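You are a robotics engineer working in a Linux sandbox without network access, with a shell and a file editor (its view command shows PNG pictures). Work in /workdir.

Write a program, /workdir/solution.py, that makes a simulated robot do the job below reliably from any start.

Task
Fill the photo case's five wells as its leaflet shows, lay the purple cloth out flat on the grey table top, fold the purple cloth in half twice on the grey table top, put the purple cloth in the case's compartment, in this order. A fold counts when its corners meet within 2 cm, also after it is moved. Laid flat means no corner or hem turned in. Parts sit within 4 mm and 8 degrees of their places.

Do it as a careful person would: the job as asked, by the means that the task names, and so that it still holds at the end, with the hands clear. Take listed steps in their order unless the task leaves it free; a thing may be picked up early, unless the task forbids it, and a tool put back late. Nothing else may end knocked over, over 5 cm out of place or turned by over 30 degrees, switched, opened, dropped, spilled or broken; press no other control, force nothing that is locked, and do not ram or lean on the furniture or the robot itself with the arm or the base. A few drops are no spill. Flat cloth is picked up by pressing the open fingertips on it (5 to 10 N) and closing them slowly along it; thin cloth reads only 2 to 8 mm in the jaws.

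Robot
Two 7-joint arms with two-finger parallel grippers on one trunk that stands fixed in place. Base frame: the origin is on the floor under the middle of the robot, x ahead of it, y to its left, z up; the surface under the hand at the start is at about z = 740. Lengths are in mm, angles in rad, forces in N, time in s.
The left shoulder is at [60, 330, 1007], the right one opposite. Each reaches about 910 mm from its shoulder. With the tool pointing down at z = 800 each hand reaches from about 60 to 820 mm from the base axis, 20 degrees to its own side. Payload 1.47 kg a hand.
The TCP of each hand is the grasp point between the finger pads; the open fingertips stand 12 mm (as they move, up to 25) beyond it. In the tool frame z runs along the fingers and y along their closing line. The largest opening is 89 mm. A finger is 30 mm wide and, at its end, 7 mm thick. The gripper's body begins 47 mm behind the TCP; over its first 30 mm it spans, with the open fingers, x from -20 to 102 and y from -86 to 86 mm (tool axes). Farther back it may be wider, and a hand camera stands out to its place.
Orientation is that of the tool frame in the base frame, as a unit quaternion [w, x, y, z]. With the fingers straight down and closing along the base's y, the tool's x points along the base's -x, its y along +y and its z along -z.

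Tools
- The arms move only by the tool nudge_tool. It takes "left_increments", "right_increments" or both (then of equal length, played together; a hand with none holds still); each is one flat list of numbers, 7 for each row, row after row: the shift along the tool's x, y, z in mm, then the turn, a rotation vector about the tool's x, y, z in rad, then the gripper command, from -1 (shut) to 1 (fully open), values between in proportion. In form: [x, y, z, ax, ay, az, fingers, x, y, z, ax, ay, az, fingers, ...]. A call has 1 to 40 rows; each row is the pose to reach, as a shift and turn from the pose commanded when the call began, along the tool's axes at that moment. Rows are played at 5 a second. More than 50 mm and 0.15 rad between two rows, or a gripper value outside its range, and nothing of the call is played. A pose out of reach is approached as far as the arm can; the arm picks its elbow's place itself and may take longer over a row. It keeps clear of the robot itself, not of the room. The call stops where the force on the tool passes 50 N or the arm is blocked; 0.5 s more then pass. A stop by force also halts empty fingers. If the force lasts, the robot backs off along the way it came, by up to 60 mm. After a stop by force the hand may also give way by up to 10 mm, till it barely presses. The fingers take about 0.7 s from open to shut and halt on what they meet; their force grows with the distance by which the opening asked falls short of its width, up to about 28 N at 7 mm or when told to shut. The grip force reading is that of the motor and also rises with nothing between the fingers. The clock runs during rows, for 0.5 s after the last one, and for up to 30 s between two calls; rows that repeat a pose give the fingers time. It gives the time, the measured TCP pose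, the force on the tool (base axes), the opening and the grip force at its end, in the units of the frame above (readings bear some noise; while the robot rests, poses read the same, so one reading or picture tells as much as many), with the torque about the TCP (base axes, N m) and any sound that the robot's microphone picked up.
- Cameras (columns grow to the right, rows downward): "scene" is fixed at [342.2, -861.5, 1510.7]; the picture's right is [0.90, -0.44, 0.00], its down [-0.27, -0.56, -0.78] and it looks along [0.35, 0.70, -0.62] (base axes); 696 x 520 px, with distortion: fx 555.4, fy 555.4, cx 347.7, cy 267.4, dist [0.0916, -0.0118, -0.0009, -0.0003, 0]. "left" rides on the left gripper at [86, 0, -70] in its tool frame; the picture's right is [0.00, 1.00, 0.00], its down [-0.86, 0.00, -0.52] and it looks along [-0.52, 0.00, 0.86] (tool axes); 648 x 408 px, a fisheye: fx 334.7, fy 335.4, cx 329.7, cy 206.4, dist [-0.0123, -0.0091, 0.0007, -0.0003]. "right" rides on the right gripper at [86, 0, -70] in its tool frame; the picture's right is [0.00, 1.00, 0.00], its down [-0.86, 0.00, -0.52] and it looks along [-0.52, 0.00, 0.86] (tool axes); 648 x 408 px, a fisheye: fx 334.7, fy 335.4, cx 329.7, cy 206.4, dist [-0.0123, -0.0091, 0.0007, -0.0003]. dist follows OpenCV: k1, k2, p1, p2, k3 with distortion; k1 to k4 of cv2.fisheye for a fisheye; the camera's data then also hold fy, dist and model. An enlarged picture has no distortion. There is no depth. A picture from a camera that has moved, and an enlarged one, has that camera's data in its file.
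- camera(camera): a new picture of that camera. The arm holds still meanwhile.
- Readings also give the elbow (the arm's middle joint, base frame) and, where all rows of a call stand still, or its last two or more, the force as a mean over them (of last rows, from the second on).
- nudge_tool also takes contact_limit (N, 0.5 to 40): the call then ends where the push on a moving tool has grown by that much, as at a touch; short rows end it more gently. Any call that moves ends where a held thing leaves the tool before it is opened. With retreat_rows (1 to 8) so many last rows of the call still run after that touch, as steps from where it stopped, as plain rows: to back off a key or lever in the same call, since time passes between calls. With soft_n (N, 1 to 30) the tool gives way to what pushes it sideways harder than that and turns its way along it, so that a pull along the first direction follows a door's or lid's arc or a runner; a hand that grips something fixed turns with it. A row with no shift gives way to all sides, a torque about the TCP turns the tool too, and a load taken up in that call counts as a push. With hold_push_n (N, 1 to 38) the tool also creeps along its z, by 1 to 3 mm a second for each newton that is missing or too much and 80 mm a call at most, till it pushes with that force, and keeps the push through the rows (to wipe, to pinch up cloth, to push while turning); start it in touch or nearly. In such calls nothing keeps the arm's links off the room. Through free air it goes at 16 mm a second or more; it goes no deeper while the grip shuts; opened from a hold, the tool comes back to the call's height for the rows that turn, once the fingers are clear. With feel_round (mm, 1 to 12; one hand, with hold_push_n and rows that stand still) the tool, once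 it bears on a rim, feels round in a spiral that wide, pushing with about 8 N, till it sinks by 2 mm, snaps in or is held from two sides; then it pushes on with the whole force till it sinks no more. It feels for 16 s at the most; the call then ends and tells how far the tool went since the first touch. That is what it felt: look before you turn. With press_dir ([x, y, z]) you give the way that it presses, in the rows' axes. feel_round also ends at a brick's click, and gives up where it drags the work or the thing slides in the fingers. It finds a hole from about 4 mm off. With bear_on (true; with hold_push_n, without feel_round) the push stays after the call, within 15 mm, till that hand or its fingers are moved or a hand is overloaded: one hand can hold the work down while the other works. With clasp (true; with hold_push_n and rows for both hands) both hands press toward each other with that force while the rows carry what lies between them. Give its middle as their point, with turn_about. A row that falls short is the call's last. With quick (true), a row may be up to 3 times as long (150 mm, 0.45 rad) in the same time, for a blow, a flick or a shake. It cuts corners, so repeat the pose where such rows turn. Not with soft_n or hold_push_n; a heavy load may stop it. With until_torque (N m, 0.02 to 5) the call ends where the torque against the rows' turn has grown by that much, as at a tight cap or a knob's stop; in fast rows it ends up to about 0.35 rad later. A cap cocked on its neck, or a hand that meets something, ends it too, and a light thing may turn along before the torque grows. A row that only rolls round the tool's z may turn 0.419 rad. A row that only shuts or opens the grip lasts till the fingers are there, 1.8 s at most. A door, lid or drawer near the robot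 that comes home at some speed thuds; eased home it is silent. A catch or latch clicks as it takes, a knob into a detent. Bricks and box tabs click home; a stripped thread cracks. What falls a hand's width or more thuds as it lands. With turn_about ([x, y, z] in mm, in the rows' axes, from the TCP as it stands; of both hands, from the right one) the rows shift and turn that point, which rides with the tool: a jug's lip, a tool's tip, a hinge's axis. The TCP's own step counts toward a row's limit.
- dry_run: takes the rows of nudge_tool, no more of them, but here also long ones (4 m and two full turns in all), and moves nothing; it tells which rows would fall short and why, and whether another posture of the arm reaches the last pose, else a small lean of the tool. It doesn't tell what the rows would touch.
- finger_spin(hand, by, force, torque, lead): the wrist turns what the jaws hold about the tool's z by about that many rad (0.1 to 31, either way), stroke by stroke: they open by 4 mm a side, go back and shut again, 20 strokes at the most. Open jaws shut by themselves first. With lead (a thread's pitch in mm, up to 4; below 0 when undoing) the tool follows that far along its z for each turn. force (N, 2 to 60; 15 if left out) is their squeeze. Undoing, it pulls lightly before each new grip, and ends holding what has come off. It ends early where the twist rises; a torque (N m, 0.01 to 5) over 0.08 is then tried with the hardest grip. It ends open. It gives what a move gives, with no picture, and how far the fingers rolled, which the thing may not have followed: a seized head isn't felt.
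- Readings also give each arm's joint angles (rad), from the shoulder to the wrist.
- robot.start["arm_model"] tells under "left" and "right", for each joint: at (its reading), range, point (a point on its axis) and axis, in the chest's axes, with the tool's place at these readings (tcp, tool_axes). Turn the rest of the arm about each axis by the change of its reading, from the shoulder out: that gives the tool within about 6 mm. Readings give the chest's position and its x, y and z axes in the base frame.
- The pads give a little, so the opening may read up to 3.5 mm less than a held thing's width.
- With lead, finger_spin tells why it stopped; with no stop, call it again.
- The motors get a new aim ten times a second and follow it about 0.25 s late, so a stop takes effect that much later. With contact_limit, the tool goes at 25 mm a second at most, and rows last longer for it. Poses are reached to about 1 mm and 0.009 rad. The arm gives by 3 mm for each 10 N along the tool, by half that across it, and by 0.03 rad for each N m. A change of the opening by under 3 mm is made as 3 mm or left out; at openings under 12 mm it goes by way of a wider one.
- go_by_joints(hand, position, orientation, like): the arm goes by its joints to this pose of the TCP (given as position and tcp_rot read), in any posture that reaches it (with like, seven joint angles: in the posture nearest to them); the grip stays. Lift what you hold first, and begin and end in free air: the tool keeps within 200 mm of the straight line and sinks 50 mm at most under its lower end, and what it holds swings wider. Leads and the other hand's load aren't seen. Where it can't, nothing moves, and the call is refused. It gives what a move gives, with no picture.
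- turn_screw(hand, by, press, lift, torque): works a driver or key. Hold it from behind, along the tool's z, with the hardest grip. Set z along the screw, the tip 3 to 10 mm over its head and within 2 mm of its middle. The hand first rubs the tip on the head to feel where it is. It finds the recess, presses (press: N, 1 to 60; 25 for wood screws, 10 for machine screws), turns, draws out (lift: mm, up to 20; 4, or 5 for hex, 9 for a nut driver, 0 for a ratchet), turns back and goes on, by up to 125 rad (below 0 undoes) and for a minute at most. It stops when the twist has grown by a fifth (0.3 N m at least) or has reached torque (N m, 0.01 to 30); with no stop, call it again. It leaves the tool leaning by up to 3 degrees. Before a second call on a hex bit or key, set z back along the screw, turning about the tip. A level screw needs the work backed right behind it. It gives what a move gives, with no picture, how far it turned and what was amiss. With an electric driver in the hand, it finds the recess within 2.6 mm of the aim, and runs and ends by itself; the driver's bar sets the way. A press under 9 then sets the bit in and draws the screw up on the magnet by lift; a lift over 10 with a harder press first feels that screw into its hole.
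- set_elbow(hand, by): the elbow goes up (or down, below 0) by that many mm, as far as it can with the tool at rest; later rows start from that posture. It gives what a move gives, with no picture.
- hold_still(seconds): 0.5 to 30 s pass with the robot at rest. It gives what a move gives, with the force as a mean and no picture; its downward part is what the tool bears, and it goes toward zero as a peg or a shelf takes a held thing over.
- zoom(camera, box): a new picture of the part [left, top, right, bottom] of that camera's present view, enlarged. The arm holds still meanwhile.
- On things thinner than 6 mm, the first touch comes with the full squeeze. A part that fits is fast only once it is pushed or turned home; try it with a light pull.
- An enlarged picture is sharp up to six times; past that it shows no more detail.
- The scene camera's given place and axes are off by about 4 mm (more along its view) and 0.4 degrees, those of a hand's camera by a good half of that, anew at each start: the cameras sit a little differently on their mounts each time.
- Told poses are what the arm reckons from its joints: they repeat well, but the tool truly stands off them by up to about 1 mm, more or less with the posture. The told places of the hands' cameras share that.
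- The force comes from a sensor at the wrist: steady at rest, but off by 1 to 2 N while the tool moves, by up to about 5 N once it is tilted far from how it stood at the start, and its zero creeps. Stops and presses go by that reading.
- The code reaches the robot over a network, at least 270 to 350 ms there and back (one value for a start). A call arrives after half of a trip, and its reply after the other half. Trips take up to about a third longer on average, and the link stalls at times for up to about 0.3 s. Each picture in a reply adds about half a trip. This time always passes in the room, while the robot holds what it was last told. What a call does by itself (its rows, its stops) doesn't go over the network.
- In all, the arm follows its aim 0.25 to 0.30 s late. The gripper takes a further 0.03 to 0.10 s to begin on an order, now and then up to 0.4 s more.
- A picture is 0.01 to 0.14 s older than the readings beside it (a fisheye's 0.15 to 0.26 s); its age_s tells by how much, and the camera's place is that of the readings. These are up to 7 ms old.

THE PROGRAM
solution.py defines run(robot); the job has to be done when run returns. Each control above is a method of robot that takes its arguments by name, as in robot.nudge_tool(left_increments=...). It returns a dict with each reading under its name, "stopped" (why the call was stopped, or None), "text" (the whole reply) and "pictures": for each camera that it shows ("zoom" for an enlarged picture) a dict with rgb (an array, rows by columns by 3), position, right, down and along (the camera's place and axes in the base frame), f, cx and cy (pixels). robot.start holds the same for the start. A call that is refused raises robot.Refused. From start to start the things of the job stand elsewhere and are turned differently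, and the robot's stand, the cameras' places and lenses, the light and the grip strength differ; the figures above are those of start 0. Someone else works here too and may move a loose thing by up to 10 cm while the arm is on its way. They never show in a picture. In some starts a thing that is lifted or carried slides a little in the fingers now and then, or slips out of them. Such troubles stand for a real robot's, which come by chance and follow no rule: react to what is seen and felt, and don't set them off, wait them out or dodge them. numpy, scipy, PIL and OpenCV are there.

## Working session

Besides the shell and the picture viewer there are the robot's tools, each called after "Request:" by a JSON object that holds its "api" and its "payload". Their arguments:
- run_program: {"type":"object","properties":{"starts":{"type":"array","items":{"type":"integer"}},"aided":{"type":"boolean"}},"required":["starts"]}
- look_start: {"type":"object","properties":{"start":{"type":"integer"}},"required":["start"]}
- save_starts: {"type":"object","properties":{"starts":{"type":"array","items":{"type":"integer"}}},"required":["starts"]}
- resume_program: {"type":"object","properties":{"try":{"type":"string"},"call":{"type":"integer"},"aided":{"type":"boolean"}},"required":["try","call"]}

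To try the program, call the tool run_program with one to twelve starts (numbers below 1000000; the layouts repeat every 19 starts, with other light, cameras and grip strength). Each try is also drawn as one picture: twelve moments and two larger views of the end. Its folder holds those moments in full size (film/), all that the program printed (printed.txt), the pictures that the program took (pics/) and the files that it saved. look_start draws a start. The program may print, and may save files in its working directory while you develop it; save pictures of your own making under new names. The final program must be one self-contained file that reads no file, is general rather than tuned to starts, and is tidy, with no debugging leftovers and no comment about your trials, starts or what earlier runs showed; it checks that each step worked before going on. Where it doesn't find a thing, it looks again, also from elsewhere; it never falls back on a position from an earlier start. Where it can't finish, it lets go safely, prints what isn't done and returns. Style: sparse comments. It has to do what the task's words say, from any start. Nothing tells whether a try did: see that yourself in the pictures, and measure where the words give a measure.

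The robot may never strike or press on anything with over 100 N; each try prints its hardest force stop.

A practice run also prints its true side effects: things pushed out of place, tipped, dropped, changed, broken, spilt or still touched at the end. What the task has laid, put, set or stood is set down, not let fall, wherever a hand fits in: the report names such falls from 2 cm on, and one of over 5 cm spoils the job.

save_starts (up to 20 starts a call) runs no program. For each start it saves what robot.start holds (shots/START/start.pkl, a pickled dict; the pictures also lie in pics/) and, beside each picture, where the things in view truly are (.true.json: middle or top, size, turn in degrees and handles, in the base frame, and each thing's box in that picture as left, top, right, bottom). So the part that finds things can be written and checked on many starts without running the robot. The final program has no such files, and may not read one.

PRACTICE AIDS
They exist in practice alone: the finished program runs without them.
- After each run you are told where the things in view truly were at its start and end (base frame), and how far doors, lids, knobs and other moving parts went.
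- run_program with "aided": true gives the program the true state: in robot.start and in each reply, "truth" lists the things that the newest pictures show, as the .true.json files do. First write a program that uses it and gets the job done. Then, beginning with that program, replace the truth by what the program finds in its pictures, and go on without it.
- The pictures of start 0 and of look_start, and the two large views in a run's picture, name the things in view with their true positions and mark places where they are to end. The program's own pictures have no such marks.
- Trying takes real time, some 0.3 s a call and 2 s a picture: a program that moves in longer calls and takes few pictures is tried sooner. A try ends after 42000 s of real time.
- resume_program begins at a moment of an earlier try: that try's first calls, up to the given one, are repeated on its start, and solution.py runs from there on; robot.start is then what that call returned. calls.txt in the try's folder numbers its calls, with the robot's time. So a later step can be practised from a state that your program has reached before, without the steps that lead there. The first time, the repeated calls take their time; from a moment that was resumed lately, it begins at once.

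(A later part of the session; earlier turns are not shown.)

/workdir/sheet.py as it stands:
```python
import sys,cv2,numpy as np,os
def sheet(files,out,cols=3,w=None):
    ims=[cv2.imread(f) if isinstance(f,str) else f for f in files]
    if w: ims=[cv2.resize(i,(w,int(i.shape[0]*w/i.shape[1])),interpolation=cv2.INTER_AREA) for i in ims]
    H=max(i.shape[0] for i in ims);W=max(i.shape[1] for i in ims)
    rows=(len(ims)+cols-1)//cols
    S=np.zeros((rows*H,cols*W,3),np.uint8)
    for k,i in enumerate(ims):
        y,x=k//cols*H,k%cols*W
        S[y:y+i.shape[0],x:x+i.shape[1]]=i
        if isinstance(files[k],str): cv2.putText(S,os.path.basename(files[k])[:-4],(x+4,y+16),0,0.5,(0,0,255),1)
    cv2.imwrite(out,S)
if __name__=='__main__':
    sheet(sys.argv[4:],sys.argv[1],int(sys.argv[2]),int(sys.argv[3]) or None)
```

Request:
{"api": "run_program", "payload": {"starts": [57,58,59,60,61,62,63,64,65,66,67,68], "aided": true}}

```text
start 57: the program ran to its end; ended at 1534 s after 501 calls; force stops 0; side effects: none; picture: runs/041_start57/film.png
truly, at the start (base frame, mm): orange photo case middle [561.0, -133.0, 753.0], turned -84.0 degrees; puck light middle [625.0, -392.0, 765.0], turned -102.0 degrees; macro lens middle [380.0, -341.0, 768.0], turned -102.0 degrees; ball head middle [435.0, -373.0, 777.0], turned 132.0 degrees; putty pot middle [562.0, -387.0, 767.0], turned -48.0 degrees; lens spray middle [497.0, -365.0, 780.0], turned -102.0 degrees; purple cloth middle [423.0, 136.0, 759.0], its own corners [[456.0, 253.0, 741.0], [487.0, 131.0, 741.0], [344.0, 104.0, 741.0], [334.0, 107.0, 741.0]], 25% lying open; grey table top top [699.0, -10.0, 740.0], turned 90.0 degrees; case's compartment top [617.0, -127.0, 745.0], turned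 -84.0 degrees; teal gear motor middle [645.0, -636.0, 758.0], turned -90.0 degrees; narrow plywood board middle [510.0, -368.0, 744.0], turned -102.0 degrees; cross coupler middle [645.0, -535.0, 753.0], turned -45.0 degrees
truly, at the end (base frame, mm): orange photo case middle [657.0, 82.0, 753.0], turned 8.0 degrees; puck light middle [604.0, -33.0, 768.0], turned 15.0 degrees; macro lens middle [674.0, -49.0, 771.0], turned 9.0 degrees; ball head middle [675.0, 8.0, 780.0], turned -107.0 degrees; putty pot middle [743.0, -41.0, 770.0], turned 58.0 degrees; lens spray middle [737.0, 16.0, 783.0], turned -3.0 degrees; purple cloth middle [364.0, 238.0, 752.0], its own corners [[300.0, 62.0, 741.0], [433.0, 161.0, 751.0], [356.0, 337.0, 748.0], [328.0, 171.0, 741.0]], 34% lying open; grey table top top [699.0, -10.0, 740.0], turned 90.0 degrees; case's compartment top [649.0, 138.0, 745.0], turned 8.0 degrees; narrow plywood board middle [510.0, -368.0, 744.0], turned -102.0 degrees; cross coupler middle [645.0, -535.0, 753.0], turned -45.0 degrees
Stopped: the cloth would not lie flat. Not done: lay the cloth flat, fold the cloth, fold the cloth again, put the cloth in the compartment.

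start 58: the program ran to its end; ended at 162 s after 86 calls; force stops 0; side effects: pk lens on the floor; picture: runs/041_start58/film.png
truly, at the start (base frame, mm): orange photo case middle [571.0, -289.0, 753.0], turned -99.0 degrees; puck light middle [624.0, -537.0, 765.0], turned -96.0 degrees; macro lens middle [376.0, -512.0, 768.0], turned -96.0 degrees; ball head middle [439.0, -519.0, 777.0], turned -96.0 degrees; putty pot middle [551.0, -530.0, 767.0], turned -96.0 degrees; lens spray middle [494.0, -524.0, 780.0], turned -96.0 degrees; purple cloth middle [436.0, -91.0, 761.0], its own corners [[423.0, 28.0, 741.0], [506.0, -63.0, 741.0], [377.0, -218.0, 740.0], [378.0, -183.0, 752.0]], 22% lying open; grey table top top [699.0, -160.0, 740.0], turned 90.0 degrees; case's compartment top [627.0, -297.0, 745.0], turned -99.0 degrees; narrow plywood board middle [507.0, -525.0, 744.0], turned -96.0 degrees
truly, at the end (base frame, mm): orange photo case middle [571.0, -289.0, 753.0], turned -99.0 degrees; puck light middle [475.0, -205.0, 768.0], turned -70.0 degrees; macro lens middle [223.0, -437.0, 19.0], turned 97.0 degrees; ball head middle [439.0, -519.0, 777.0], turned -96.0 degrees; putty pot middle [551.0, -530.0, 767.0], turned -96.0 degrees; lens spray middle [494.0, -524.0, 780.0], turned -96.0 degrees; purple cloth middle [436.0, -91.0, 761.0], its own corners [[423.0, 28.0, 741.0], [506.0, -63.0, 741.0], [377.0, -218.0, 740.0], [378.0, -183.0, 752.0]], 22% lying open; grey table top top [699.0, -160.0, 740.0], turned 90.0 degrees; case's compartment top [627.0, -297.0, 745.0], turned -99.0 degrees; narrow plywood board middle [507.0, -526.0, 744.0], turned -96.0 degrees
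Stopped: the macro lens was not found. Not done: fill the wells, lay the cloth flat, fold the cloth, fold the cloth again, put the cloth in the compartment.

start 59: the program ran to its end; ended at 898 s after 347 calls; force stops 0; side effects: none; picture: runs/041_start59/film.png
truly, at the start (base frame, mm): orange photo case middle [480.0, -259.0, 753.0], turned -80.0 degrees; puck light middle [572.0, -470.0, 765.0], turned -87.0 degrees; macro lens middle [322.0, -484.0, 768.0], turned -87.0 degrees; ball head middle [386.0, -481.0, 777.0], turned -87.0 degrees; putty pot middle [463.0, -485.0, 767.0], turned -143.0 degrees; lens spray middle [414.0, -410.0, 762.0], turned -175.0 degrees; purple cloth middle [369.0, -30.0, 757.0], its own corners [[383.0, 95.0, 741.0], [422.0, -28.0, 741.0], [264.0, -122.0, 757.0], [232.0, -77.0, 723.0]], 29% lying open; grey table top top [649.0, -110.0, 740.0], turned 90.0 degrees; case's compartment top [535.0, -250.0, 745.0], turned -80.0 degrees; narrow plywood board middle [454.0, -477.0, 744.0], turned -87.0 degrees
truly, at the end (base frame, mm): orange photo case middle [480.0, -259.0, 753.0], turned -80.0 degrees; puck light middle [362.0, -211.0, 768.0], turned -27.0 degrees; macro lens middle [349.0, -281.0, 771.0], turned -11.0 degrees; ball head middle [408.0, -279.0, 780.0], turned -87.0 degrees; putty pot middle [360.0, -351.0, 770.0], turned -128.0 degrees; lens spray middle [417.0, -341.0, 783.0], turned -171.0 degrees; purple cloth middle [533.0, -242.0, 748.0], its own corners [[598.0, -148.0, 756.0], [592.0, -149.0, 746.0], [590.0, -141.0, 747.0], [595.0, -144.0, 755.0]], 27% lying open; grey table top top [649.0, -110.0, 740.0], turned 90.0 degrees; case's compartment top [535.0, -250.0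, 745.0], turned -80.0 degrees; narrow plywood board middle [454.0, -477.0, 744.0], turned -87.0 degrees
Stopped: the right hand cannot get a view of [769. 361. 765.]. Not done: fill the wells.

start 60: the program ran to its end; ended at 1018 s after 406 calls; force stops 0; side effects: none; picture: runs/041_start60/film.png
truly, at the start (base frame, mm): orange photo case middle [478.0, -64.0, 753.0], turned -26.0 degrees; puck light middle [455.0, -406.0, 765.0], turned -51.0 degrees; macro lens middle [288.0, -347.0, 768.0], turned 82.0 degrees; ball head middle [282.0, -410.0, 777.0], turned 7.0 degrees; putty pot middle [458.0, -302.0, 756.0], turned 6.0 degrees; lens spray middle [357.0, -366.0, 780.0], turned -177.0 degrees; purple cloth middle [359.0, 141.0, 759.0], its own corners [[376.0, 259.0, 741.0], [438.0, 158.0, 741.0], [296.0, 77.0, 762.0], [389.0, 100.0, 791.0]], 22% lying open; grey table top top [599.0, -10.0, 740.0], turned 90.0 degrees; case's compartment top [503.0, -13.0, 745.0], turned -26.0 degrees; narrow plywood board middle [405.0, -375.0, 744.0], turned -90.0 degrees
truly, at the end (base frame, mm): orange photo case middle [475.0, -103.0, 753.0], turned -6.0 degrees; puck light middle [395.0, -204.0, 768.0], turned 12.0 degrees; macro lens middle [458.0, -236.0, 771.0], turned 116.0 degrees; ball head middle [473.0, -179.0, 780.0], turned 44.0 degrees; putty pot middle [527.0, -246.0, 770.0], turned -90.0 degrees; lens spray middle [534.0, -188.0, 783.0], turned -128.0 degrees; purple cloth middle [488.0, -29.0, 748.0], its own corners [[438.0, 65.0, 775.0], [438.0, 66.0, 770.0], [447.0, 65.0, 769.0], [445.0, 65.0, 764.0]], 26% lying open; grey table top top [599.0, -10.0, 740.0], turned 90.0 degrees; case's compartment top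 [481.0, -48.0, 745.0], turned -6.0 degrees; narrow plywood board middle [405.0, -375.0, 744.0], turned -90.0 degrees; cross coupler middle [545.0, -535.0, 753.0], turned -45.0 degrees; nylon spacer middle [640.0, -530.0, 758.0], turned -90.0 degrees
truly, parts that move: door lever turns from 0 (shut) to 40 (open) degrees: -0 at the start, -0 to -0 on the way, -0 at the end
Stopped: the case was not found. Not done: put the cloth in the compartment.

start 61: the program ran to its end; ended at 295 s after 155 calls; force stops 0; side effects: none; picture: runs/041_start61/film.png
truly, at the start (base frame, mm): orange photo case middle [520.0, -154.0, 753.0], turned -93.0 degrees; puck light middle [528.0, -391.0, 765.0], turned -93.0 degrees; macro lens middle [278.0, -377.0, 768.0], turned -93.0 degrees; ball head middle [342.0, -381.0, 777.0], turned -93.0 degrees; putty pot middle [454.0, -387.0, 767.0], turned -93.0 degrees; lens spray middle [378.0, -309.0, 751.0], turned 177.0 degrees; purple cloth middle [398.0, 168.0, 758.0], its own corners [[426.0, 287.0, 741.0], [479.0, 177.0, 741.0], [343.0, 120.0, 761.0], [383.0, 93.0, 757.0]], 23% lying open; grey table top top [598.0, -10.0, 740.0], turned 90.0 degrees; case's compartment top [576.0, -157.0, 745.0], turned -93.0 degrees; narrow plywood board middle [410.0, -384.0, 744.0], turned -93.0 degrees
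truly, at the end (base frame, mm): orange photo case middle [520.0, -154.0, 753.0], turned -93.0 degrees; puck light middle [415.0, -80.0, 768.0], turned -49.0 degrees; macro lens middle [387.0, -146.0, 771.0], turned -48.0 degrees; ball head middle [444.0, -158.0, 780.0], turned -93.0 degrees; putty pot middle [382.0, -216.0, 770.0], turned -63.0 degrees; lens spray middle [378.0, -309.0, 751.0], turned 177.0 degrees; purple cloth middle [398.0, 168.0, 758.0], its own corners [[426.0, 287.0, 741.0], [479.0, 177.0, 741.0], [343.0, 120.0, 761.0], [383.0, 93.0, 757.0]], 23% lying open; grey table top top [598.0, -10.0, 740.0], turned 90.0 degrees; case's compartment top [576.0, -157.0, 745.0], turned -93.0 degrees; narrow plywood board middle [410.0, -384.0, 744.0], turned -93.0 degrees; cross coupler middle [545.0, -535.0, 753.0], turned -45.0 degrees; nylon spacer middle [640.0, -530.0, 758.0], turned -90.0 degrees
Stopped: the lens spray could not be put in its well. Not done: fill the wells, lay the cloth flat, fold the cloth, fold the cloth again, put the cloth in the compartment.

start 62: the program ran to its end; ended at 82 s after 44 calls; force stops 1, the hardest at 154 N; side effects: none; picture: runs/041_start62/film.png
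truly, at the start (base frame, mm): orange photo case middle [382.0, -108.0, 753.0], turned 10.0 degrees; puck light middle [524.0, -384.0, 765.0], turned -105.0 degrees; macro lens middle [278.0, -398.0, 768.0], turned -89.0 degrees; ball head middle [353.0, -347.0, 777.0], turned 7.0 degrees; putty pot middle [453.0, -371.0, 767.0], turned -89.0 degrees; lens spray middle [396.0, -372.0, 780.0], turned -89.0 degrees; purple cloth middle [376.0, 159.0, 761.0], its own corners [[392.0, 261.0, 741.0], [427.0, 128.0, 741.0], [279.0, 91.0, 769.0], [278.0, 98.0, 741.0]], 24% lying open; grey table top top [599.0, -10.0, 740.0], turned 90.0 degrees; case's compartment top [372.0, -53.0, 745.0], turned 10.0 degrees; narrow plywood board middle [409.0, -372.0, 744.0], turned -89.0 degrees
truly, at the end (base frame, mm): orange photo case middle [382.0, -108.0, 753.0], turned 10.0 degrees; puck light middle [335.0, -226.0, 768.0], turned -75.0 degrees; macro lens middle [278.0, -398.0, 768.0], turned -89.0 degrees; ball head middle [353.0, -347.0, 777.0], turned 7.0 degrees; putty pot middle [453.0, -371.0, 767.0], turned -89.0 degrees; lens spray middle [396.0, -372.0, 780.0], turned -89.0 degrees; purple cloth middle [376.0, 159.0, 761.0], its own corners [[392.0, 261.0, 741.0], [427.0, 128.0, 741.0], [279.0, 91.0, 769.0], [278.0, 98.0, 741.0]], 24% lying open; grey table top top [599.0, -10.0, 740.0], turned 90.0 degrees; case's compartment top [372.0, -53.0, 745.0], turned 10.0 degrees; narrow plywood board middle [409.0, -372.0, 744.0], turned -88.0 degrees; cross coupler middle [545.0, -535.0, 753.0], turned -45.0 degrees; nylon spacer middle [640.0, -530.0, 758.0], turned -90.0 degrees
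Stopped: the right hand cannot get a view of [1012. -254.  765.]. Not done: fill the wells, lay the cloth flat, fold the cloth, fold the cloth again, put the cloth in the compartment.

start 63: the program ran to its end; ended at 3047 s after 1017 calls; force stops 0; side effects: none; picture: runs/041_start63/film.png
truly, at the start (base frame, mm): orange photo case middle [514.0, -195.0, 753.0], turned -104.0 degrees; puck light middle [578.0, -427.0, 765.0], turned -96.0 degrees; macro lens middle [331.0, -426.0, 768.0], turned -14.0 degrees; ball head middle [394.0, -436.0, 777.0], turned -147.0 degrees; putty pot middle [505.0, -419.0, 767.0], turned -96.0 degrees; lens spray middle [450.0, -428.0, 780.0], turned 75.0 degrees; purple cloth middle [400.0, 36.0, 761.0], its own corners [[368.0, 158.0, 741.0], [453.0, 47.0, 741.0], [312.0, -51.0, 745.0], [341.0, -30.0, 741.0]], 25% lying open; grey table top top [649.0, -60.0, 740.0], turned 90.0 degrees; case's compartment top [569.0, -209.0, 745.0], turned -104.0 degrees; narrow plywood board middle [461.0, -414.0, 744.0], turned -96.0 degrees
truly, at the end (base frame, mm): orange photo case middle [513.0, -196.0, 753.0], turned -104.0 degrees; puck light middle [425.0, -104.0, 768.0], turned -37.0 degrees; macro lens middle [383.0, -164.0, 771.0], turned 15.0 degrees; ball head middle [437.0, -185.0, 780.0], turned -132.0 degrees; putty pot middle [365.0, -232.0, 770.0], turned -66.0 degrees; lens spray middle [423.0, -245.0, 783.0], turned 104.0 degrees; purple cloth middle [561.0, -204.0, 750.0], its own corners [[499.0, -107.0, 754.0], [514.0, -108.0, 754.0], [506.0, -109.0, 746.0], [515.0, -129.0, 747.0]], 26% lying open; grey table top top [649.0, -60.0, 740.0], turned 90.0 degrees; case's compartment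 top [567.0, -209.0, 745.0], turned -104.0 degrees; narrow plywood board middle [461.0, -414.0, 744.0], turned -96.0 degrees
Stopped: the case was not found. Not done: put the cloth in the compartment.

start 64: the program ran to its end; ended at 33 s after 18 calls; force stops 0; side effects: none; picture: runs/041_start64/film.png
truly, at the start (base frame, mm): orange photo case middle [445.0, -109.0, 753.0], turned -45.0 degrees; puck light middle [519.0, -400.0, 765.0], turned 2.0 degrees; macro lens middle [275.0, -394.0, 768.0], turned 136.0 degrees; ball head middle [337.0, -375.0, 777.0], turned -90.0 degrees; putty pot middle [438.0, -408.0, 767.0], turned 1.0 degrees; lens spray middle [410.0, -364.0, 780.0], turned -70.0 degrees; purple cloth middle [377.0, 144.0, 759.0], its own corners [[387.0, 256.0, 741.0], [435.0, 139.0, 741.0], [269.0, 68.0, 741.0], [364.0, 52.0, 782.0]], 23% lying open; grey table top top [599.0, -10.0, 740.0], turned 90.0 degrees; case's compartment top [485.0, -70.0, 745.0], turned -45.0 degrees; narrow plywood board middle [405.0, -375.0, 744.0], turned -90.0 degrees; photo kit leaflet middle [845.0, -100.0, 873.0], turned -90.0 degrees; cross coupler middle [545.0, -535.0, 753.0], turned -45.0 degrees; nylon spacer middle [640.0, -530.0, 758.0], turned -90.0 degrees; roller post middle [715.0, -508.0, 760.0], turned -90.0 degrees
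truly, at the end (base frame, mm): orange photo case middle [445.0, -109.0, 753.0], turned -45.0 degrees; puck light middle [519.0, -400.0, 765.0], turned 2.0 degrees; macro lens middle [275.0, -394.0, 768.0], turned 136.0 degrees; ball head middle [337.0, -375.0, 777.0], turned -90.0 degrees; putty pot middle [438.0, -408.0, 767.0], turned 1.0 degrees; lens spray middle [410.0, -364.0, 780.0], turned -70.0 degrees; purple cloth middle [377.0, 144.0, 759.0], its own corners [[387.0, 256.0, 741.0], [435.0, 139.0, 741.0], [269.0, 68.0, 741.0], [364.0, 52.0, 782.0]], 23% lying open; grey table top top [599.0, -10.0, 740.0], turned 90.0 degrees; case's compartment top [485.0, -70.0, 745.0], turned -45.0 degrees; narrow plywood board middle [405.0, -375.0, 744.0], turned -90.0 degrees; cross coupler middle [545.0, -535.0, 753.0], turned -45.0 degrees; nylon spacer middle [640.0, -530.0, 758.0], turned -90.0 degrees
Stopped: the right hand cannot get a view of [940. -90. 756.]. Not done: fill the wells, lay the cloth flat, fold the cloth, fold the cloth again, put the cloth in the compartment.

start 65: the program ran to its end; ended at 393 s after 198 calls; force stops 0; side effects: pk cloth is still touched; picture: runs/041_start65/film.png
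truly, at the start (base frame, mm): orange photo case middle [563.0, -163.0, 753.0], turned 89.0 degrees; puck light middle [625.0, -403.0, 765.0], turned -148.0 degrees; macro lens middle [373.0, -375.0, 768.0], turned -90.0 degrees; ball head middle [455.0, -292.0, 766.0], turned -69.0 degrees; putty pot middle [549.0, -375.0, 767.0], turned -90.0 degrees; lens spray middle [597.0, -299.0, 762.0], turned -177.0 degrees; purple cloth middle [420.0, 127.0, 758.0], its own corners [[447.0, 248.0, 741.0], [481.0, 125.0, 741.0], [297.0, 87.0, 760.0], [389.0, 33.0, 790.0]], 24% lying open; grey table top top [699.0, -10.0, 740.0], turned 90.0 degrees; case's compartment top [507.0, -162.0, 745.0], turned 89.0 degrees; narrow plywood board middle [505.0, -375.0, 744.0], turned -90.0 degrees
truly, at the end (base frame, mm): orange photo case middle [563.0, -163.0, 753.0], turned 89.0 degrees; puck light middle [669.0, -233.0, 768.0], turned -119.0 degrees; macro lens middle [697.0, -165.0, 771.0], turned -107.0 degrees; ball head middle [640.0, -157.0, 780.0], turned -115.0 degrees; putty pot middle [700.0, -95.0, 770.0], turned -92.0 degrees; lens spray middle [640.0, -94.0, 783.0], turned 135.0 degrees; purple cloth middle [366.0, -298.0, 831.0], its own corners [[319.0, -385.0, 741.0], [362.0, -208.0, 746.0], [396.0, -312.0, 769.0], [347.0, -336.0, 1052.0]], 17% lying open; grey table top top [699.0, -10.0, 740.0], turned 90.0 degrees; case's compartment top [507.0, -162.0, 745.0], turned 89.0 degrees; narrow plywood board middle [505.0, -375.0, 744.0], turned -90.0 degrees; cross coupler middle [645.0, -535.0, 753.0], turned -45.0 degrees

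start 66: the program ran to its end; ended at 148 s after 84 calls; force stops 0; side effects: none; picture: runs/041_start66/film.png
truly, at the start (base frame, mm): orange photo case middle [425.0, -301.0, 753.0], turned -75.0 degrees; puck light middle [523.0, -525.0, 765.0], turned -90.0 degrees; macro lens middle [279.0, -502.0, 768.0], turned -112.0 degrees; ball head middle [337.0, -525.0, 777.0], turned -90.0 degrees; putty pot middle [449.0, -525.0, 767.0], turned -90.0 degrees; lens spray middle [352.0, -456.0, 751.0], turned 137.0 degrees; purple cloth middle [388.0, 1.0, 760.0], its own corners [[395.0, 116.0, 741.0], [452.0, -10.0, 741.0], [312.0, -42.0, 741.0], [317.0, -38.0, 741.0]], 23% lying open; grey table top top [599.0, -160.0, 740.0], turned 90.0 degrees; case's compartment top [479.0, -286.0, 745.0], turned -75.0 degrees; narrow plywood board middle [405.0, -525.0, 744.0], turned -90.0 degrees; cross coupler middle [545.0, -685.0, 753.0], turned -45.0 degrees
truly, at the end (base frame, mm): orange photo case middle [425.0, -301.0, 753.0], turned -75.0 degrees; puck light middle [303.0, -264.0, 768.0], turned -57.0 degrees; macro lens middle [295.0, -528.0, 768.0], turned -114.0 degrees; ball head middle [337.0, -525.0, 777.0], turned -90.0 degrees; putty pot middle [449.0, -525.0, 767.0], turned -90.0 degrees; lens spray middle [352.0, -456.0, 751.0], turned 137.0 degrees; purple cloth middle [388.0, 1.0, 760.0], its own corners [[395.0, 116.0, 741.0], [452.0, -10.0, 741.0], [312.0, -42.0, 741.0], [317.0, -38.0, 741.0]], 23% lying open; grey table top top [599.0, -160.0, 740.0], turned 90.0 degrees; case's compartment top [479.0, -286.0, 745.0], turned -75.0 degrees; narrow plywood board middle [405.0, -525.0, 744.0], turned -90.0 degrees
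Stopped: the macro lens was not found. Not done: fill the wells, lay the cloth flat, fold the cloth, fold the cloth again, put the cloth in the compartment.

start 67: the program ran to its end; ended at 1833 s after 668 calls; force stops 0; side effects: none; picture: runs/041_start67/film.png
truly, at the start (base frame, mm): orange photo case middle [591.0, -153.0, 753.0], turned 4.0 degrees; puck light middle [573.0, -442.0, 765.0], turned -121.0 degrees; macro lens middle [329.0, -397.0, 768.0], turned -96.0 degrees; ball head middle [392.0, -403.0, 777.0], turned -96.0 degrees; putty pot middle [504.0, -414.0, 767.0], turned -96.0 degrees; lens spray middle [447.0, -409.0, 780.0], turned -96.0 degrees; purple cloth middle [421.0, -7.0, 762.0], its own corners [[401.0, 100.0, 741.0], [488.0, 17.0, 741.0], [364.0, -54.0, 741.0], [450.0, -75.0, 767.0]], 20% lying open; grey table top top [649.0, -60.0, 740.0], turned 90.0 degrees; case's compartment top [588.0, -97.0, 745.0], turned 4.0 degrees; narrow plywood board middle [460.0, -410.0, 744.0], turned -96.0 degrees
truly, at the end (base frame, mm): orange photo case middle [591.0, -153.0, 753.0], turned 4.0 degrees; puck light middle [531.0, -265.0, 768.0], turned -91.0 degrees; macro lens middle [601.0, -285.0, 771.0], turned -119.0 degrees; ball head middle [605.0, -228.0, 780.0], turned -37.0 degrees; putty pot middle [669.0, -284.0, 770.0], turned -80.0 degrees; lens spray middle [666.0, -225.0, 783.0], turned -20.0 degrees; purple cloth middle [427.0, 199.0, 742.0], its own corners [[594.0, 25.0, 741.0], [294.0, 68.0, 743.0], [289.0, 365.0, 741.0], [561.0, 324.0, 741.0]], 93% lying open; grey table top top [649.0, -60.0, 740.0], turned 90.0 degrees; case's compartment top [588.0, -97.0, 745.0], turned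 4.0 degrees; narrow plywood board middle [460.0, -410.0, 744.0], turned -96.0 degrees
truly, parts that move: door lever turns from 0 (shut) to 40 (open) degrees: -0 at the start, -0 to -0 on the way, -0 at the end
Stopped: the cloth would not lie flat. Not done: lay the cloth flat, fold the cloth, fold the cloth again, put the cloth in the compartment.

start 68: the program ran to its end; ended at 514 s after 288 calls; force stops 0; side effects: none; picture: runs/041_start68/film.png
truly, at the start (base frame, mm): orange photo case middle [492.0, -174.0, 753.0], turned -68.0 degrees; puck light middle [579.0, -443.0, 765.0], turned -8.0 degrees; macro lens middle [327.0, -437.0, 768.0], turned -85.0 degrees; ball head middle [391.0, -431.0, 777.0], turned -85.0 degrees; putty pot middle [503.0, -420.0, 767.0], turned -85.0 degrees; lens spray middle [449.0, -354.0, 751.0], turned -175.0 degrees; purple cloth middle [435.0, 158.0, 758.0], its own corners [[469.0, 264.0, 741.0], [489.0, 133.0, 741.0], [365.0, 131.0, 757.0], [344.0, 148.0, 741.0]], 25% lying open; grey table top top [649.0, -60.0, 740.0], turned 90.0 degrees; case's compartment top [544.0, -153.0, 745.0], turned -68.0 degrees; narrow plywood board middle [459.0, -425.0, 744.0], turned -85.0 degrees
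truly, at the end (base frame, mm): orange photo case middle [492.0, -174.0, 753.0], turned -68.0 degrees; puck light middle [367.0, -153.0, 768.0], turned 52.0 degrees; macro lens middle [368.0, -225.0, 771.0], turned -99.0 degrees; ball head middle [425.0, -210.0, 780.0], turned 139.0 degrees; putty pot middle [394.0, -291.0, 770.0], turned -91.0 degrees; lens spray middle [449.0, -268.0, 783.0], turned 46.0 degrees; purple cloth middle [435.0, 158.0, 758.0], its own corners [[469.0, 264.0, 741.0], [489.0, 133.0, 741.0], [365.0, 131.0, 757.0], [344.0, 148.0, 741.0]], 25% lying open; grey table top top [649.0, -60.0, 740.0], turned 90.0 degrees; case's compartment top [544.0, -153.0, 745.0], turned -68.0 degrees; narrow plywood board middle [459.0, -426.0, 744.0], turned -85.0 degrees
Stopped: the parts do not stay in their wells. Not done: fill the wells, lay the cloth flat, fold the cloth, fold the cloth again, put the cloth in the compartment.
```

```bash
cd /workdir; cat > lx <<'E'
#!/bin/bash
# lx RUN_start from to : compact log lines between call numbers
awk -v a=$2 -v b=$3 '/^\[/{n=substr($1,2)+0} n>=a && n<=b' /workdir/runs/$1/log.txt | sed 's/ real=[0-9./]*//; s/\.0\b//g; s/, /,/g; s/the force on the tool changed by as much as was asked.*/touch/' | sed -E 's/([0-9]{2,})\.[0-9]/\1/g' | cut -c1-${4:-200}
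E
chmod +x lx; ./lx 041_start62 28 50 330; grep -v "^\[" runs/041_start64/log.txt
```

```text
[28] zoom {camera: right,box: [208,146,451,385]}
  held [0.7,-1.1,0.4] 0.1 94
[29] zoom {camera: right,box: [249,67,410,225]}
  well [-0.1,-0.2]
[30] {right: 4} t=53 R[335,-226,818] F[-0.1,0,-0.9] w51 q[0.7,-0.3,-0.4,2.8,-0.2,0.6,-0.3]
[31] {right: 11,contact_limit: 3} t=56 R[336,-225,791] F[-0.1,-0.3,0.5] w51 q[0.7,-0.2,-0.4,2.9,-0.2,0.5,-0.3] !! ["stopped in row 11 (right hand): touch
  depth -0.6
[32] {right: 5} t=59 R[336,-225,791] F[0.1,-0.1,0.1] w61 q[0.7,-0.2,-0.4,2.9,-0.2,0.5,-0.3]
[33] {right: 3} t=60 R[335,-225,851] F[0,-0.1,-0.3] w61 q[0.7,-0.4,-0.3,2.8,-0.2,0.8,-0.3]
[34] {right: 5} t=62 R[378,-236,967] F[0.2,-0.4,-0.3] w61 q[0.6,-0.7,-0.4,2.6,-0.2,0.9,-0.3]
[35] zoom {camera: right,box: [196,20,463,283]}
[36] {right: 12} t=66 R[379,-194,966] F[0.2,0.1,-0.1] w61 q[0.3,-0.5,0.2,2.5,-0.1,1,1.4]
[37] zoom {camera: right,box: [197,20,464,283]}
  seated? puck light [0.4,1.2,0.2] 0.2 83
[38] {right: 14} t=71 R[893,-268,894] F[-2.6,1.3,1.1] w88 q[0,1,0.1,1.1,-0.3,0.3,1.4] !! ['stops so far: 1,the hardest at 154 N','stopped in row 13 (right hand): the force on the tool passed its limit at 154 N (the readings are from after the stop); the com
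[39] zoom {camera: right,box: [267,36,452,215]}
[40] {right: 11} t=74 R[910,-289,870] F[-20,3.5,27] w91 q[-0.1,1.1,0.2,1,-0.6,0.3,0.4] !! ['stops so far: 1,the hardest at 154 N']
[41] zoom {camera: right,box: [231,83,427,279]}
  inspect macro lens [1014,-277,780] 94 28 [278,-398,768]
[42] {right: 13} t=77 R[830,-283,881] F[0.2,0.2,0] w88 q[-0.2,0.8,0.3,1.5,-0.6,0.2,0.5] !! ['stops so far: 1,the hardest at 154 N','stopped in row 3 (right hand): the held thing left the tool; the commanded pose is now the measured one']
[43] camera {camera: right}
  spotted macro lens [1012,-253,765] 68 34
STOPPED the right hand cannot get a view of [1012. -254.  765.]
[44] {left: 11,right: 11} t=81 L[389,369,1026] F[-0.1,-0.3,-0.1] w88 q[0.3,-0.5,-0.3,2.3,-0.2,1.3,-1.5] R[389,-289,1026] F[0.1,0.2,0] w88 q[-0.5,-0.6,0.5,2.3,0.3,1.3,-0.1] !! ['stops so far: 1,the hardest at 154 N']
END 0 81
  room [595.5, -14.0] [444.0, -114.2] 44.9 [376.4, 134.8]
  calibrated [0.3, -0.6, 1.0, -1.5, 1.9, -0.4] 99.4
  spotted putty pot [436.0, -413.6, 773.0] 30.0 71.8
  spotted macro lens [274.8, -393.4, 768.0] 0.0 67.5
  spotted lens spray [408.4, -365.1, 780.0] 0.0 57.4
  spotted ball head [333.7, -377.3, 777.0] 0.0 52.1
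  spotted puck light [939.8, -89.6, 756.5] 0.0 27.6
STOPPED the right hand cannot get a view of [940. -90. 756.]
END 0 32.8
```

```bash
cd /workdir; cat show.py pk.py; for s in 62 66 58; do echo == $s; grep -v "^\[" runs/041_start$s/log.txt | sed 's/\.0\b//g; s/, /,/g' | cut -c1-110 | head -50; done; grep "camera" runs/041_start6[24]/log.txt | grep -v zoom | cut -c1-70
```

```text
"""show.py cols width RUN_start:n ..."""
import sys,pickle,cv2,numpy as np
from sheet import sheet
ims=[]
for a in sys.argv[3:]:
    r,n=a.split(':'); r,s=r.split('_'); q=pickle.load(open(f'runs/{int(r):03d}_start{s}/pk/{int(n):03d}.pkl','rb'))
    im=cv2.imdecode(q['rgb'],1)[:,:,::-1].copy(); cv2.putText(im,a,(5,24),0,.8,(0,0,255),2); ims.append(im)
sheet(ims,'v/a.png',int(sys.argv[1]),int(sys.argv[2]))
"""pk.py run cols width [n...]  -> v/a.png"""
import sys,glob,pickle,cv2
from sheet import sheet
d=sorted(glob.glob(f'runs/{sys.argv[1]}*'))[-1]
ns=[]
for a in sys.argv[4:]:
    ns+=list(range(int(a.split('-')[0]),int(a.split('-')[1])+1)) if '-' in a else [int(a)]
ims=[]
for f in sorted(glob.glob(d+'/pk/*.pkl')):
    if ns and int(f.split('/')[-1][:-4]) not in ns: continue
    q=pickle.load(open(f,'rb'))
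    im=cv2.imdecode(q['rgb'],1)[:,:,::-1].copy(); cv2.putText(im,f"{q['n']} {q['side']}",(5,28),0,1,(0,0,255),2); ims.append(im)
sheet(ims,'v/a.png',int(sys.argv[2]),int(sys.argv[3]) or None); print(d,len(ims))
== 62
  room [593.5,-14] [380,-110.4] 100.3 [368.3,143.9]
  calibrated [0.7,3.4,4.8,-0.7,1.2,0.6] 99.3
  spotted puck light [523.5,-380.2,765.5] 0 72.6
  spotted lens spray [394.7,-371,780] 0 70.7
  spotted putty pot [453.1,-367.7,767] 0 70.6
  spotted macro lens [1000.1,-289.5,764.6] 110 55.3
  spotted ball head [284.3,-389,772.9] 68 41.1
  inspect puck light [524.6,-382.9,765.4] 0.1 87.8 [524,-384,765]
  grasp [524.6,-382.9,788.4] -165 0 21 70
  at grip [0.3,-0.2,-0.6] 83.5
  held [0.7,-1.1,0.4] 0.1 94.5
  well [-0.1,-0.2]
  depth -0.6
  seated? puck light [0.4,1.2,0.2] 0.2 83.5
  inspect macro lens [1014.7,-277.8,780.6] 94.3 28.8 [278,-398,768]
  spotted macro lens [1012.4,-253.6,765] 68 34
STOPPED the right hand cannot get a view of [1012. -254.  765.]
END 0 81.4
== 66
  room [595.5,-164] [419.2,-302.7] 14.7 [382.8,-1.8]
  calibrated [2.1,0.6,1.2,-3.2,1.2,-3.8] 99.6
  spotted puck light [522.5,-524.2,765.5] 0 78.2
  spotted putty pot [448,-523.7,767] 0 73
  spotted lens spray [352.6,-454.7,751] 90 68.2
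  spotted macro lens [279.1,-498.6,768.2] 90 57.4
  spotted ball head [346.9,-508.3,777] 0 24.5
  inspect puck light [524.2,-525.6,765.5] 0.2 78.1 [523,-525,765]
  grasp [524.2,-525.6,788.5] -165 0 21.1 70
  at grip [-0.4,0.2,-0.6] 83.3
  held [0.1,0.9,0.4] 0.3 92.6
  well [-0,0.4]
  depth -0.3
  seated? puck light [-0,-0.6,-0] 0.5 79.3
  inspect macro lens [280.3,-503.3,769.4] 0.1 94.4 [279,-502,768]
  grasp [280.3,-503.3,791.8] -225 0 20.1 56.5
  at grip [0.8,-3.1,4.2] 15.3
  spotted putty pot [449.5,-525.8,767] 0 65.9
  spotted lens spray [353.3,-455.6,751] 90 62.5
  spotted macro lens [307.8,-337.5,791] 68 53.7
  spotted ball head [346.2,-514.5,780.5] 30 36.2
  inspect macro lens [296.3,-336.1,782.8] 8.1 24.9 [295,-528,768]
  spotted putty pot [450.4,-527.3,767] 0 72.7
  spotted lens spray [354.2,-456.5,761.8] 68 67.6
  spotted macro lens [301.7,-346,790.6] 110 64.4
  spotted ball head [304.5,-524.2,778.1] 50 40.3
  inspect macro lens [295.3,-335.9,781.5] 11.3 25.3 [295,-528,768]
  spotted macro lens [306.4,-323.9,790.6] 110 63.1
  spotted putty pot [446.9,-524.1,767] 0 61.5
  spotted lens spray [351,-454.5,751] 90 54.4
  spotted ball head [333.7,-527.2,777] 0 47
  inspect macro lens [295.5,-337.3,781.9] 12.6 23 [295,-528,768]
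  spotted putty pot [448,-523.7,767] 0 70.1
  spotted lens spray [352.7,-454.8,751] 90 67.5
  spotted macro lens [301.7,-336.8,785.2] 90 63.2
  spotted ball head [303.2,-523.6,778.1] 50 36.2
  inspect macro lens [296.8,-336.6,782.7] 5.9 22.7 [295,-528,768]
  spotted putty pot [451.5,-525.6,767] 0 65
  spotted macro lens [307.6,-337.4,790.6] 110 64.1
  spotted lens spray [353.3,-455.5,751] 90 58.7
  spotted ball head [637.2,-689,754.5] 90 43
  inspect macro lens [296.3,-336.1,783.4] 9.6 24.3 [295,-528,768]
  spotted putty pot [450.4,-526.3,767] 0 74.3
  spotted lens spray [352.2,-457.8,751] 90 66.9
  spotted macro lens [300.5,-344.2,785.2] 90 65.6
  spotted ball head [306.1,-531.7,778.1] 50 40.8
  inspect macro lens [295.5,-336,781.8] 10.9 24.1 [295,-528,768]
STOPPED the macro lens was not found
END 0 148.2
== 58
  room [699.5,-166] [569.4,-290.8] -8.2 [434.5,-90]
  calibrated [-0.5,0.1,1.4,2.1,2.6,-0.1] 99.1
  spotted putty pot [550,-529.7,767] 0 71.5
  spotted lens spray [491.7,-526.1,780] 0 70.2
  spotted macro lens [374.8,-512.8,768.2] 90 64.3
  spotted puck light [622.6,-535.4,765.5] 0 52.5
  spotted ball head [437.9,-519.2,777] 0 45.8
  inspect puck light [624.4,-538.2,764.4] 0.1 86.6 [624,-537,765]
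  grasp [624.4,-538.2,787.4] -165 0 20 70
  at grip [-0.1,0.3,0.5] 86.5
  held [-1.1,0.9,-0.1] 0.1 91.3
  well [-0.2,0.3]
  depth -0.8
  seated? puck light [0.1,0.2,0.6] 0.2 79.7
  inspect macro lens [375.7,-513.1,767.8] 0.2 87.5 [376,-512,768]
  grasp [375.7,-513.1,790.1] -195 0 19.4 56.5
  at grip [-0.1,0.2,-0] 81.9
  spotted putty pot [551.3,-529.7,767] 0 65.2
  spotted macro lens [445.9,-274.3,785.2] 90 61.5
  spotted lens spray [494.2,-524.6,780] 0 58.9
  spotted ball head [438.7,-518.9,777] 0 50.9
  inspect macro lens [443.3,-246.7,789.4] 116.5 39.4 [223,-437,19]
  spotted putty pot [552.3,-532.3,767] 0 74.8
  spotted macro lens [443.1,-281.3,785.2] 90 63.5
  spotted lens spray [495.3,-526.2,780] 0 53.1
  spotted ball head [442.9,-519.9,777] 0 34.3
  inspect macro lens [440.9,-246.7,777.7] 3.8 30.4 [223,-437,19]
  spotted lens spray [492,-526.4,780] 0 66
  spotted macro lens [445.6,-264.6,785.2] 90 64.3
  spotted putty pot [549.3,-540.3,773.5] 50 59.6
  spotted ball head [438,-521.3,777] 0 58.8
  inspect macro lens [439,-270.3,781.6] 6.2 39.2 [223,-437,19]
  spotted putty pot [550,-529.7,767] 0 72.4
  spotted lens spray [491.8,-526.2,780] 0 71.6
  spotted macro lens [443.5,-274.5,785.2] 90 52.9
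  spotted ball head [437,-520.2,777] 0 42.5
  inspect macro lens [438.6,-270.4,780] 6.8 41.1 [223,-437,19]
  spotted putty pot [551.3,-529.7,767] 0 65.9
  spotted macro lens [447.5,-275.4,790.6] 110 65.9
  spotted lens spray [494.1,-525.4,780] 0 64.1
  spotted ball head [438.7,-521,777] 0 50
  inspect macro lens [442.6,-240.2,785.8] 72.8 39.9 [223,-437,19]
  spotted putty pot [552.3,-532.3,767] 0 73.7
  spotted macro lens [443.8,-283.9,790.6] 110 64
  spotted lens spray [495.2,-527.2,780] 0 55
  spotted ball head [724.5,-664,771.5] 30 33.8
  inspect macro lens [448.2,-273.9,765.5] 103.6 31.9 [223,-437,19]
STOPPED the macro lens was not found
END 0 161.9
runs/041_start62/log.txt:[2] camera {camera: left} real=3.1/8
runs/041_start62/log.txt:[3] camera {camera: right} real=2.1/10
runs/041_start62/log.txt:[17] camera {camera: right} real=1.5/56
runs/041_start62/log.txt:[43] camera {camera: right} real=1.4/155
runs/041_start64/log.txt:[2] camera {camera: left} real=4.7/10
runs/041_start64/log.txt:[3] camera {camera: right} real=1.8/12
runs/041_start64/log.txt:[17] camera {camera: right} real=1.6/58
```

```bash
cd /workdir; ./lx 041_start58 38 50 300; python3 show.py 2 648 41_62:17 41_64:17 41_62:3 41_66:47
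```

```text
[38] {right: 7} t=74 R[376,-502,883] F[0.3,0.2,0.1] w88 q[-1,-0.3,0.5,2.6,0.2,0.8,1]
[39] zoom {camera: right,box: [218,48,444,272]}
[40] {right: 10} t=77 R[364,-507,883] F[0.4,0,-0.2] w88 q[-0.9,-0.3,0.4,2.6,0.1,0.8,-0.2]
[41] zoom {camera: right,box: [217,48,442,271]}
  inspect macro lens [375,-513,767] 0.2 87 [376,-512,768]
  grasp [375,-513,790] -195 0 19 56
[42] {right: 4} t=80 R[375,-512,822] F[0.1,0,0] w56 q[-0.9,-0.1,0.4,2.6,0.1,0.6,-0.3]
[43] {right: 8,contact_limit: 5} t=82 R[375,-513,790] F[0,0,0] w56 q[-0.9,0,0.3,2.6,-0,0.5,-0.3]
[44] zoom {camera: right,box: [208,147,452,387]}
  at grip [-0.1,0.2,-0] 81
[45] {right: 5} t=85 R[375,-512,790] F[0.2,0.3,0.3] w37 q[-0.9,0,0.3,2.6,-0,0.5,-0.3]
[46] {right: 4} t=87 R[375,-513,867] F[0,-0.1,-0.1] w28 q[-0.8,-0.2,0.3,2.6,0.1,0.8,-0.3] !! ['stopped in row 4 (right hand): the held thing left the tool; the commanded pose is now the measured one']
[47] {right: 7} t=90 R[425,-277,867] F[0.1,0,-0.1] w28 q[-0.4,-0.2,0.6,2.5,0.2,0.8,-0.5] !! ['heard: thud']
[48] {right: 9} t=93 R[519,-366,1128] F[0.2,0.1,-0.7] w88 q[-0.6,-0.3,0.4,1.9,0.2,1.2,-0.2]
[49] camera {camera: right}
  spotted putty pot [551,-529,767] 0 65
  spotted macro lens [445,-274,785] 90 61
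  spotted lens spray [494,-524,780] 0 58
  spotted ball head [438,-518,777] 0 50
[50] {right: 7} t=97 R[434,-276,899] F[-0.2,-0.1,-0.5] w88 q[-0.5,-0.3,0.6,2.5,0.2,0.9,-0.2]Traceback (most recent call last):
  File "/workdir/show.py", line 6, in <module>
    r,n=a.split(':'); r,s=r.split('_'); q=pickle.load(open(f'runs/{int(r):03d}_start{s}/pk/{int(n):03d}.pkl','rb'))
                                                      ~~~~^^^^^^^^^^^^^^^^^^^^^^^^^^^^^^^^^^^^^^^^^^^^^^^^^^^^^^^^
FileNotFoundError: [Errno 2] No such file or directory: 'runs/041_start66/pk/047.pkl'
```

View /workdir/v/a.png

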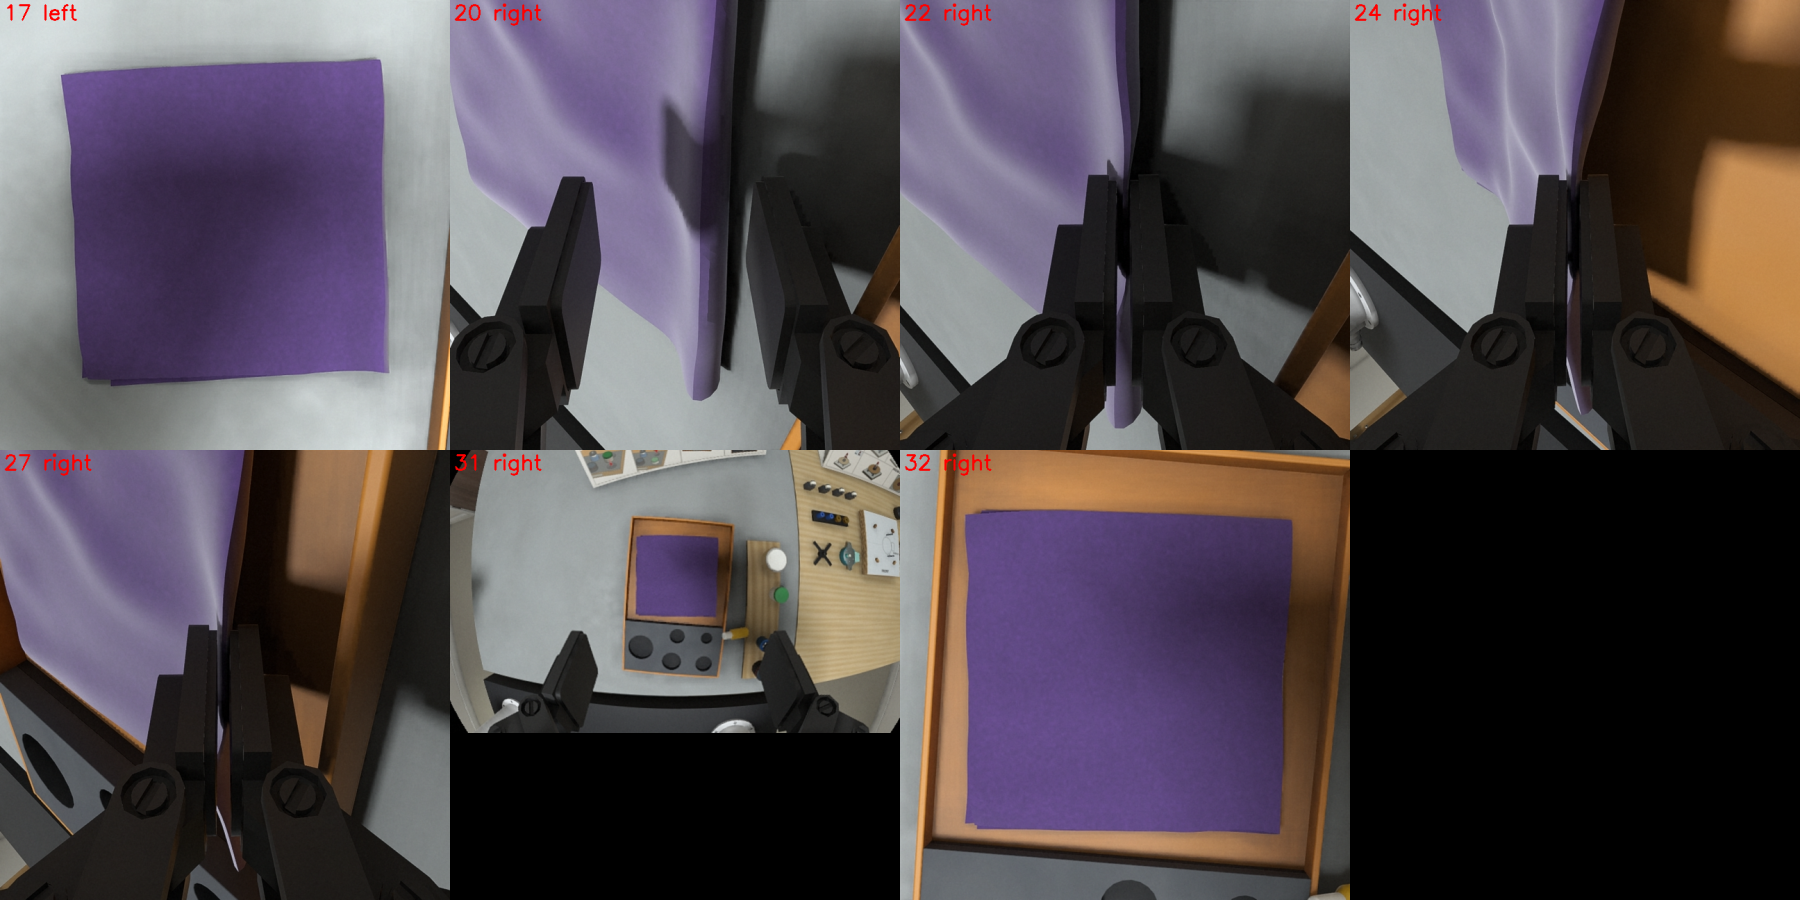

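```bash
cd /workdir; grep "\] camera" runs/041_start66/log.txt | cut -c1-30 | tr '\n' ' '; python3 show.py 2 648 41_62:17 41_64:17 41_62:3 41_66:46
```

```text
[3] camera {camera: left} real [4] camera {camera: right} rea [17] camera {camera: right} re [48] camera {camera: right} re [55] camera {camera: right} re [61] camera {camera: right} re [67] camera {camera: right} re [73] camera {camera: right} re [79] camera {camera: right} re Traceback (most recent call last):
  File "/workdir/show.py", line 6, in <module>
    r,n=a.split(':'); r,s=r.split('_'); q=pickle.load(open(f'runs/{int(r):03d}_start{s}/pk/{int(n):03d}.pkl','rb'))
                                                      ~~~~^^^^^^^^^^^^^^^^^^^^^^^^^^^^^^^^^^^^^^^^^^^^^^^^^^^^^^^^
FileNotFoundError: [Errno 2] No such file or directory: 'runs/041_start66/pk/046.pkl'
```

```bash
cd /workdir; python3 show.py 2 648 41_62:17 41_64:17 41_62:3 41_66:48
```

```text
(no output)
```

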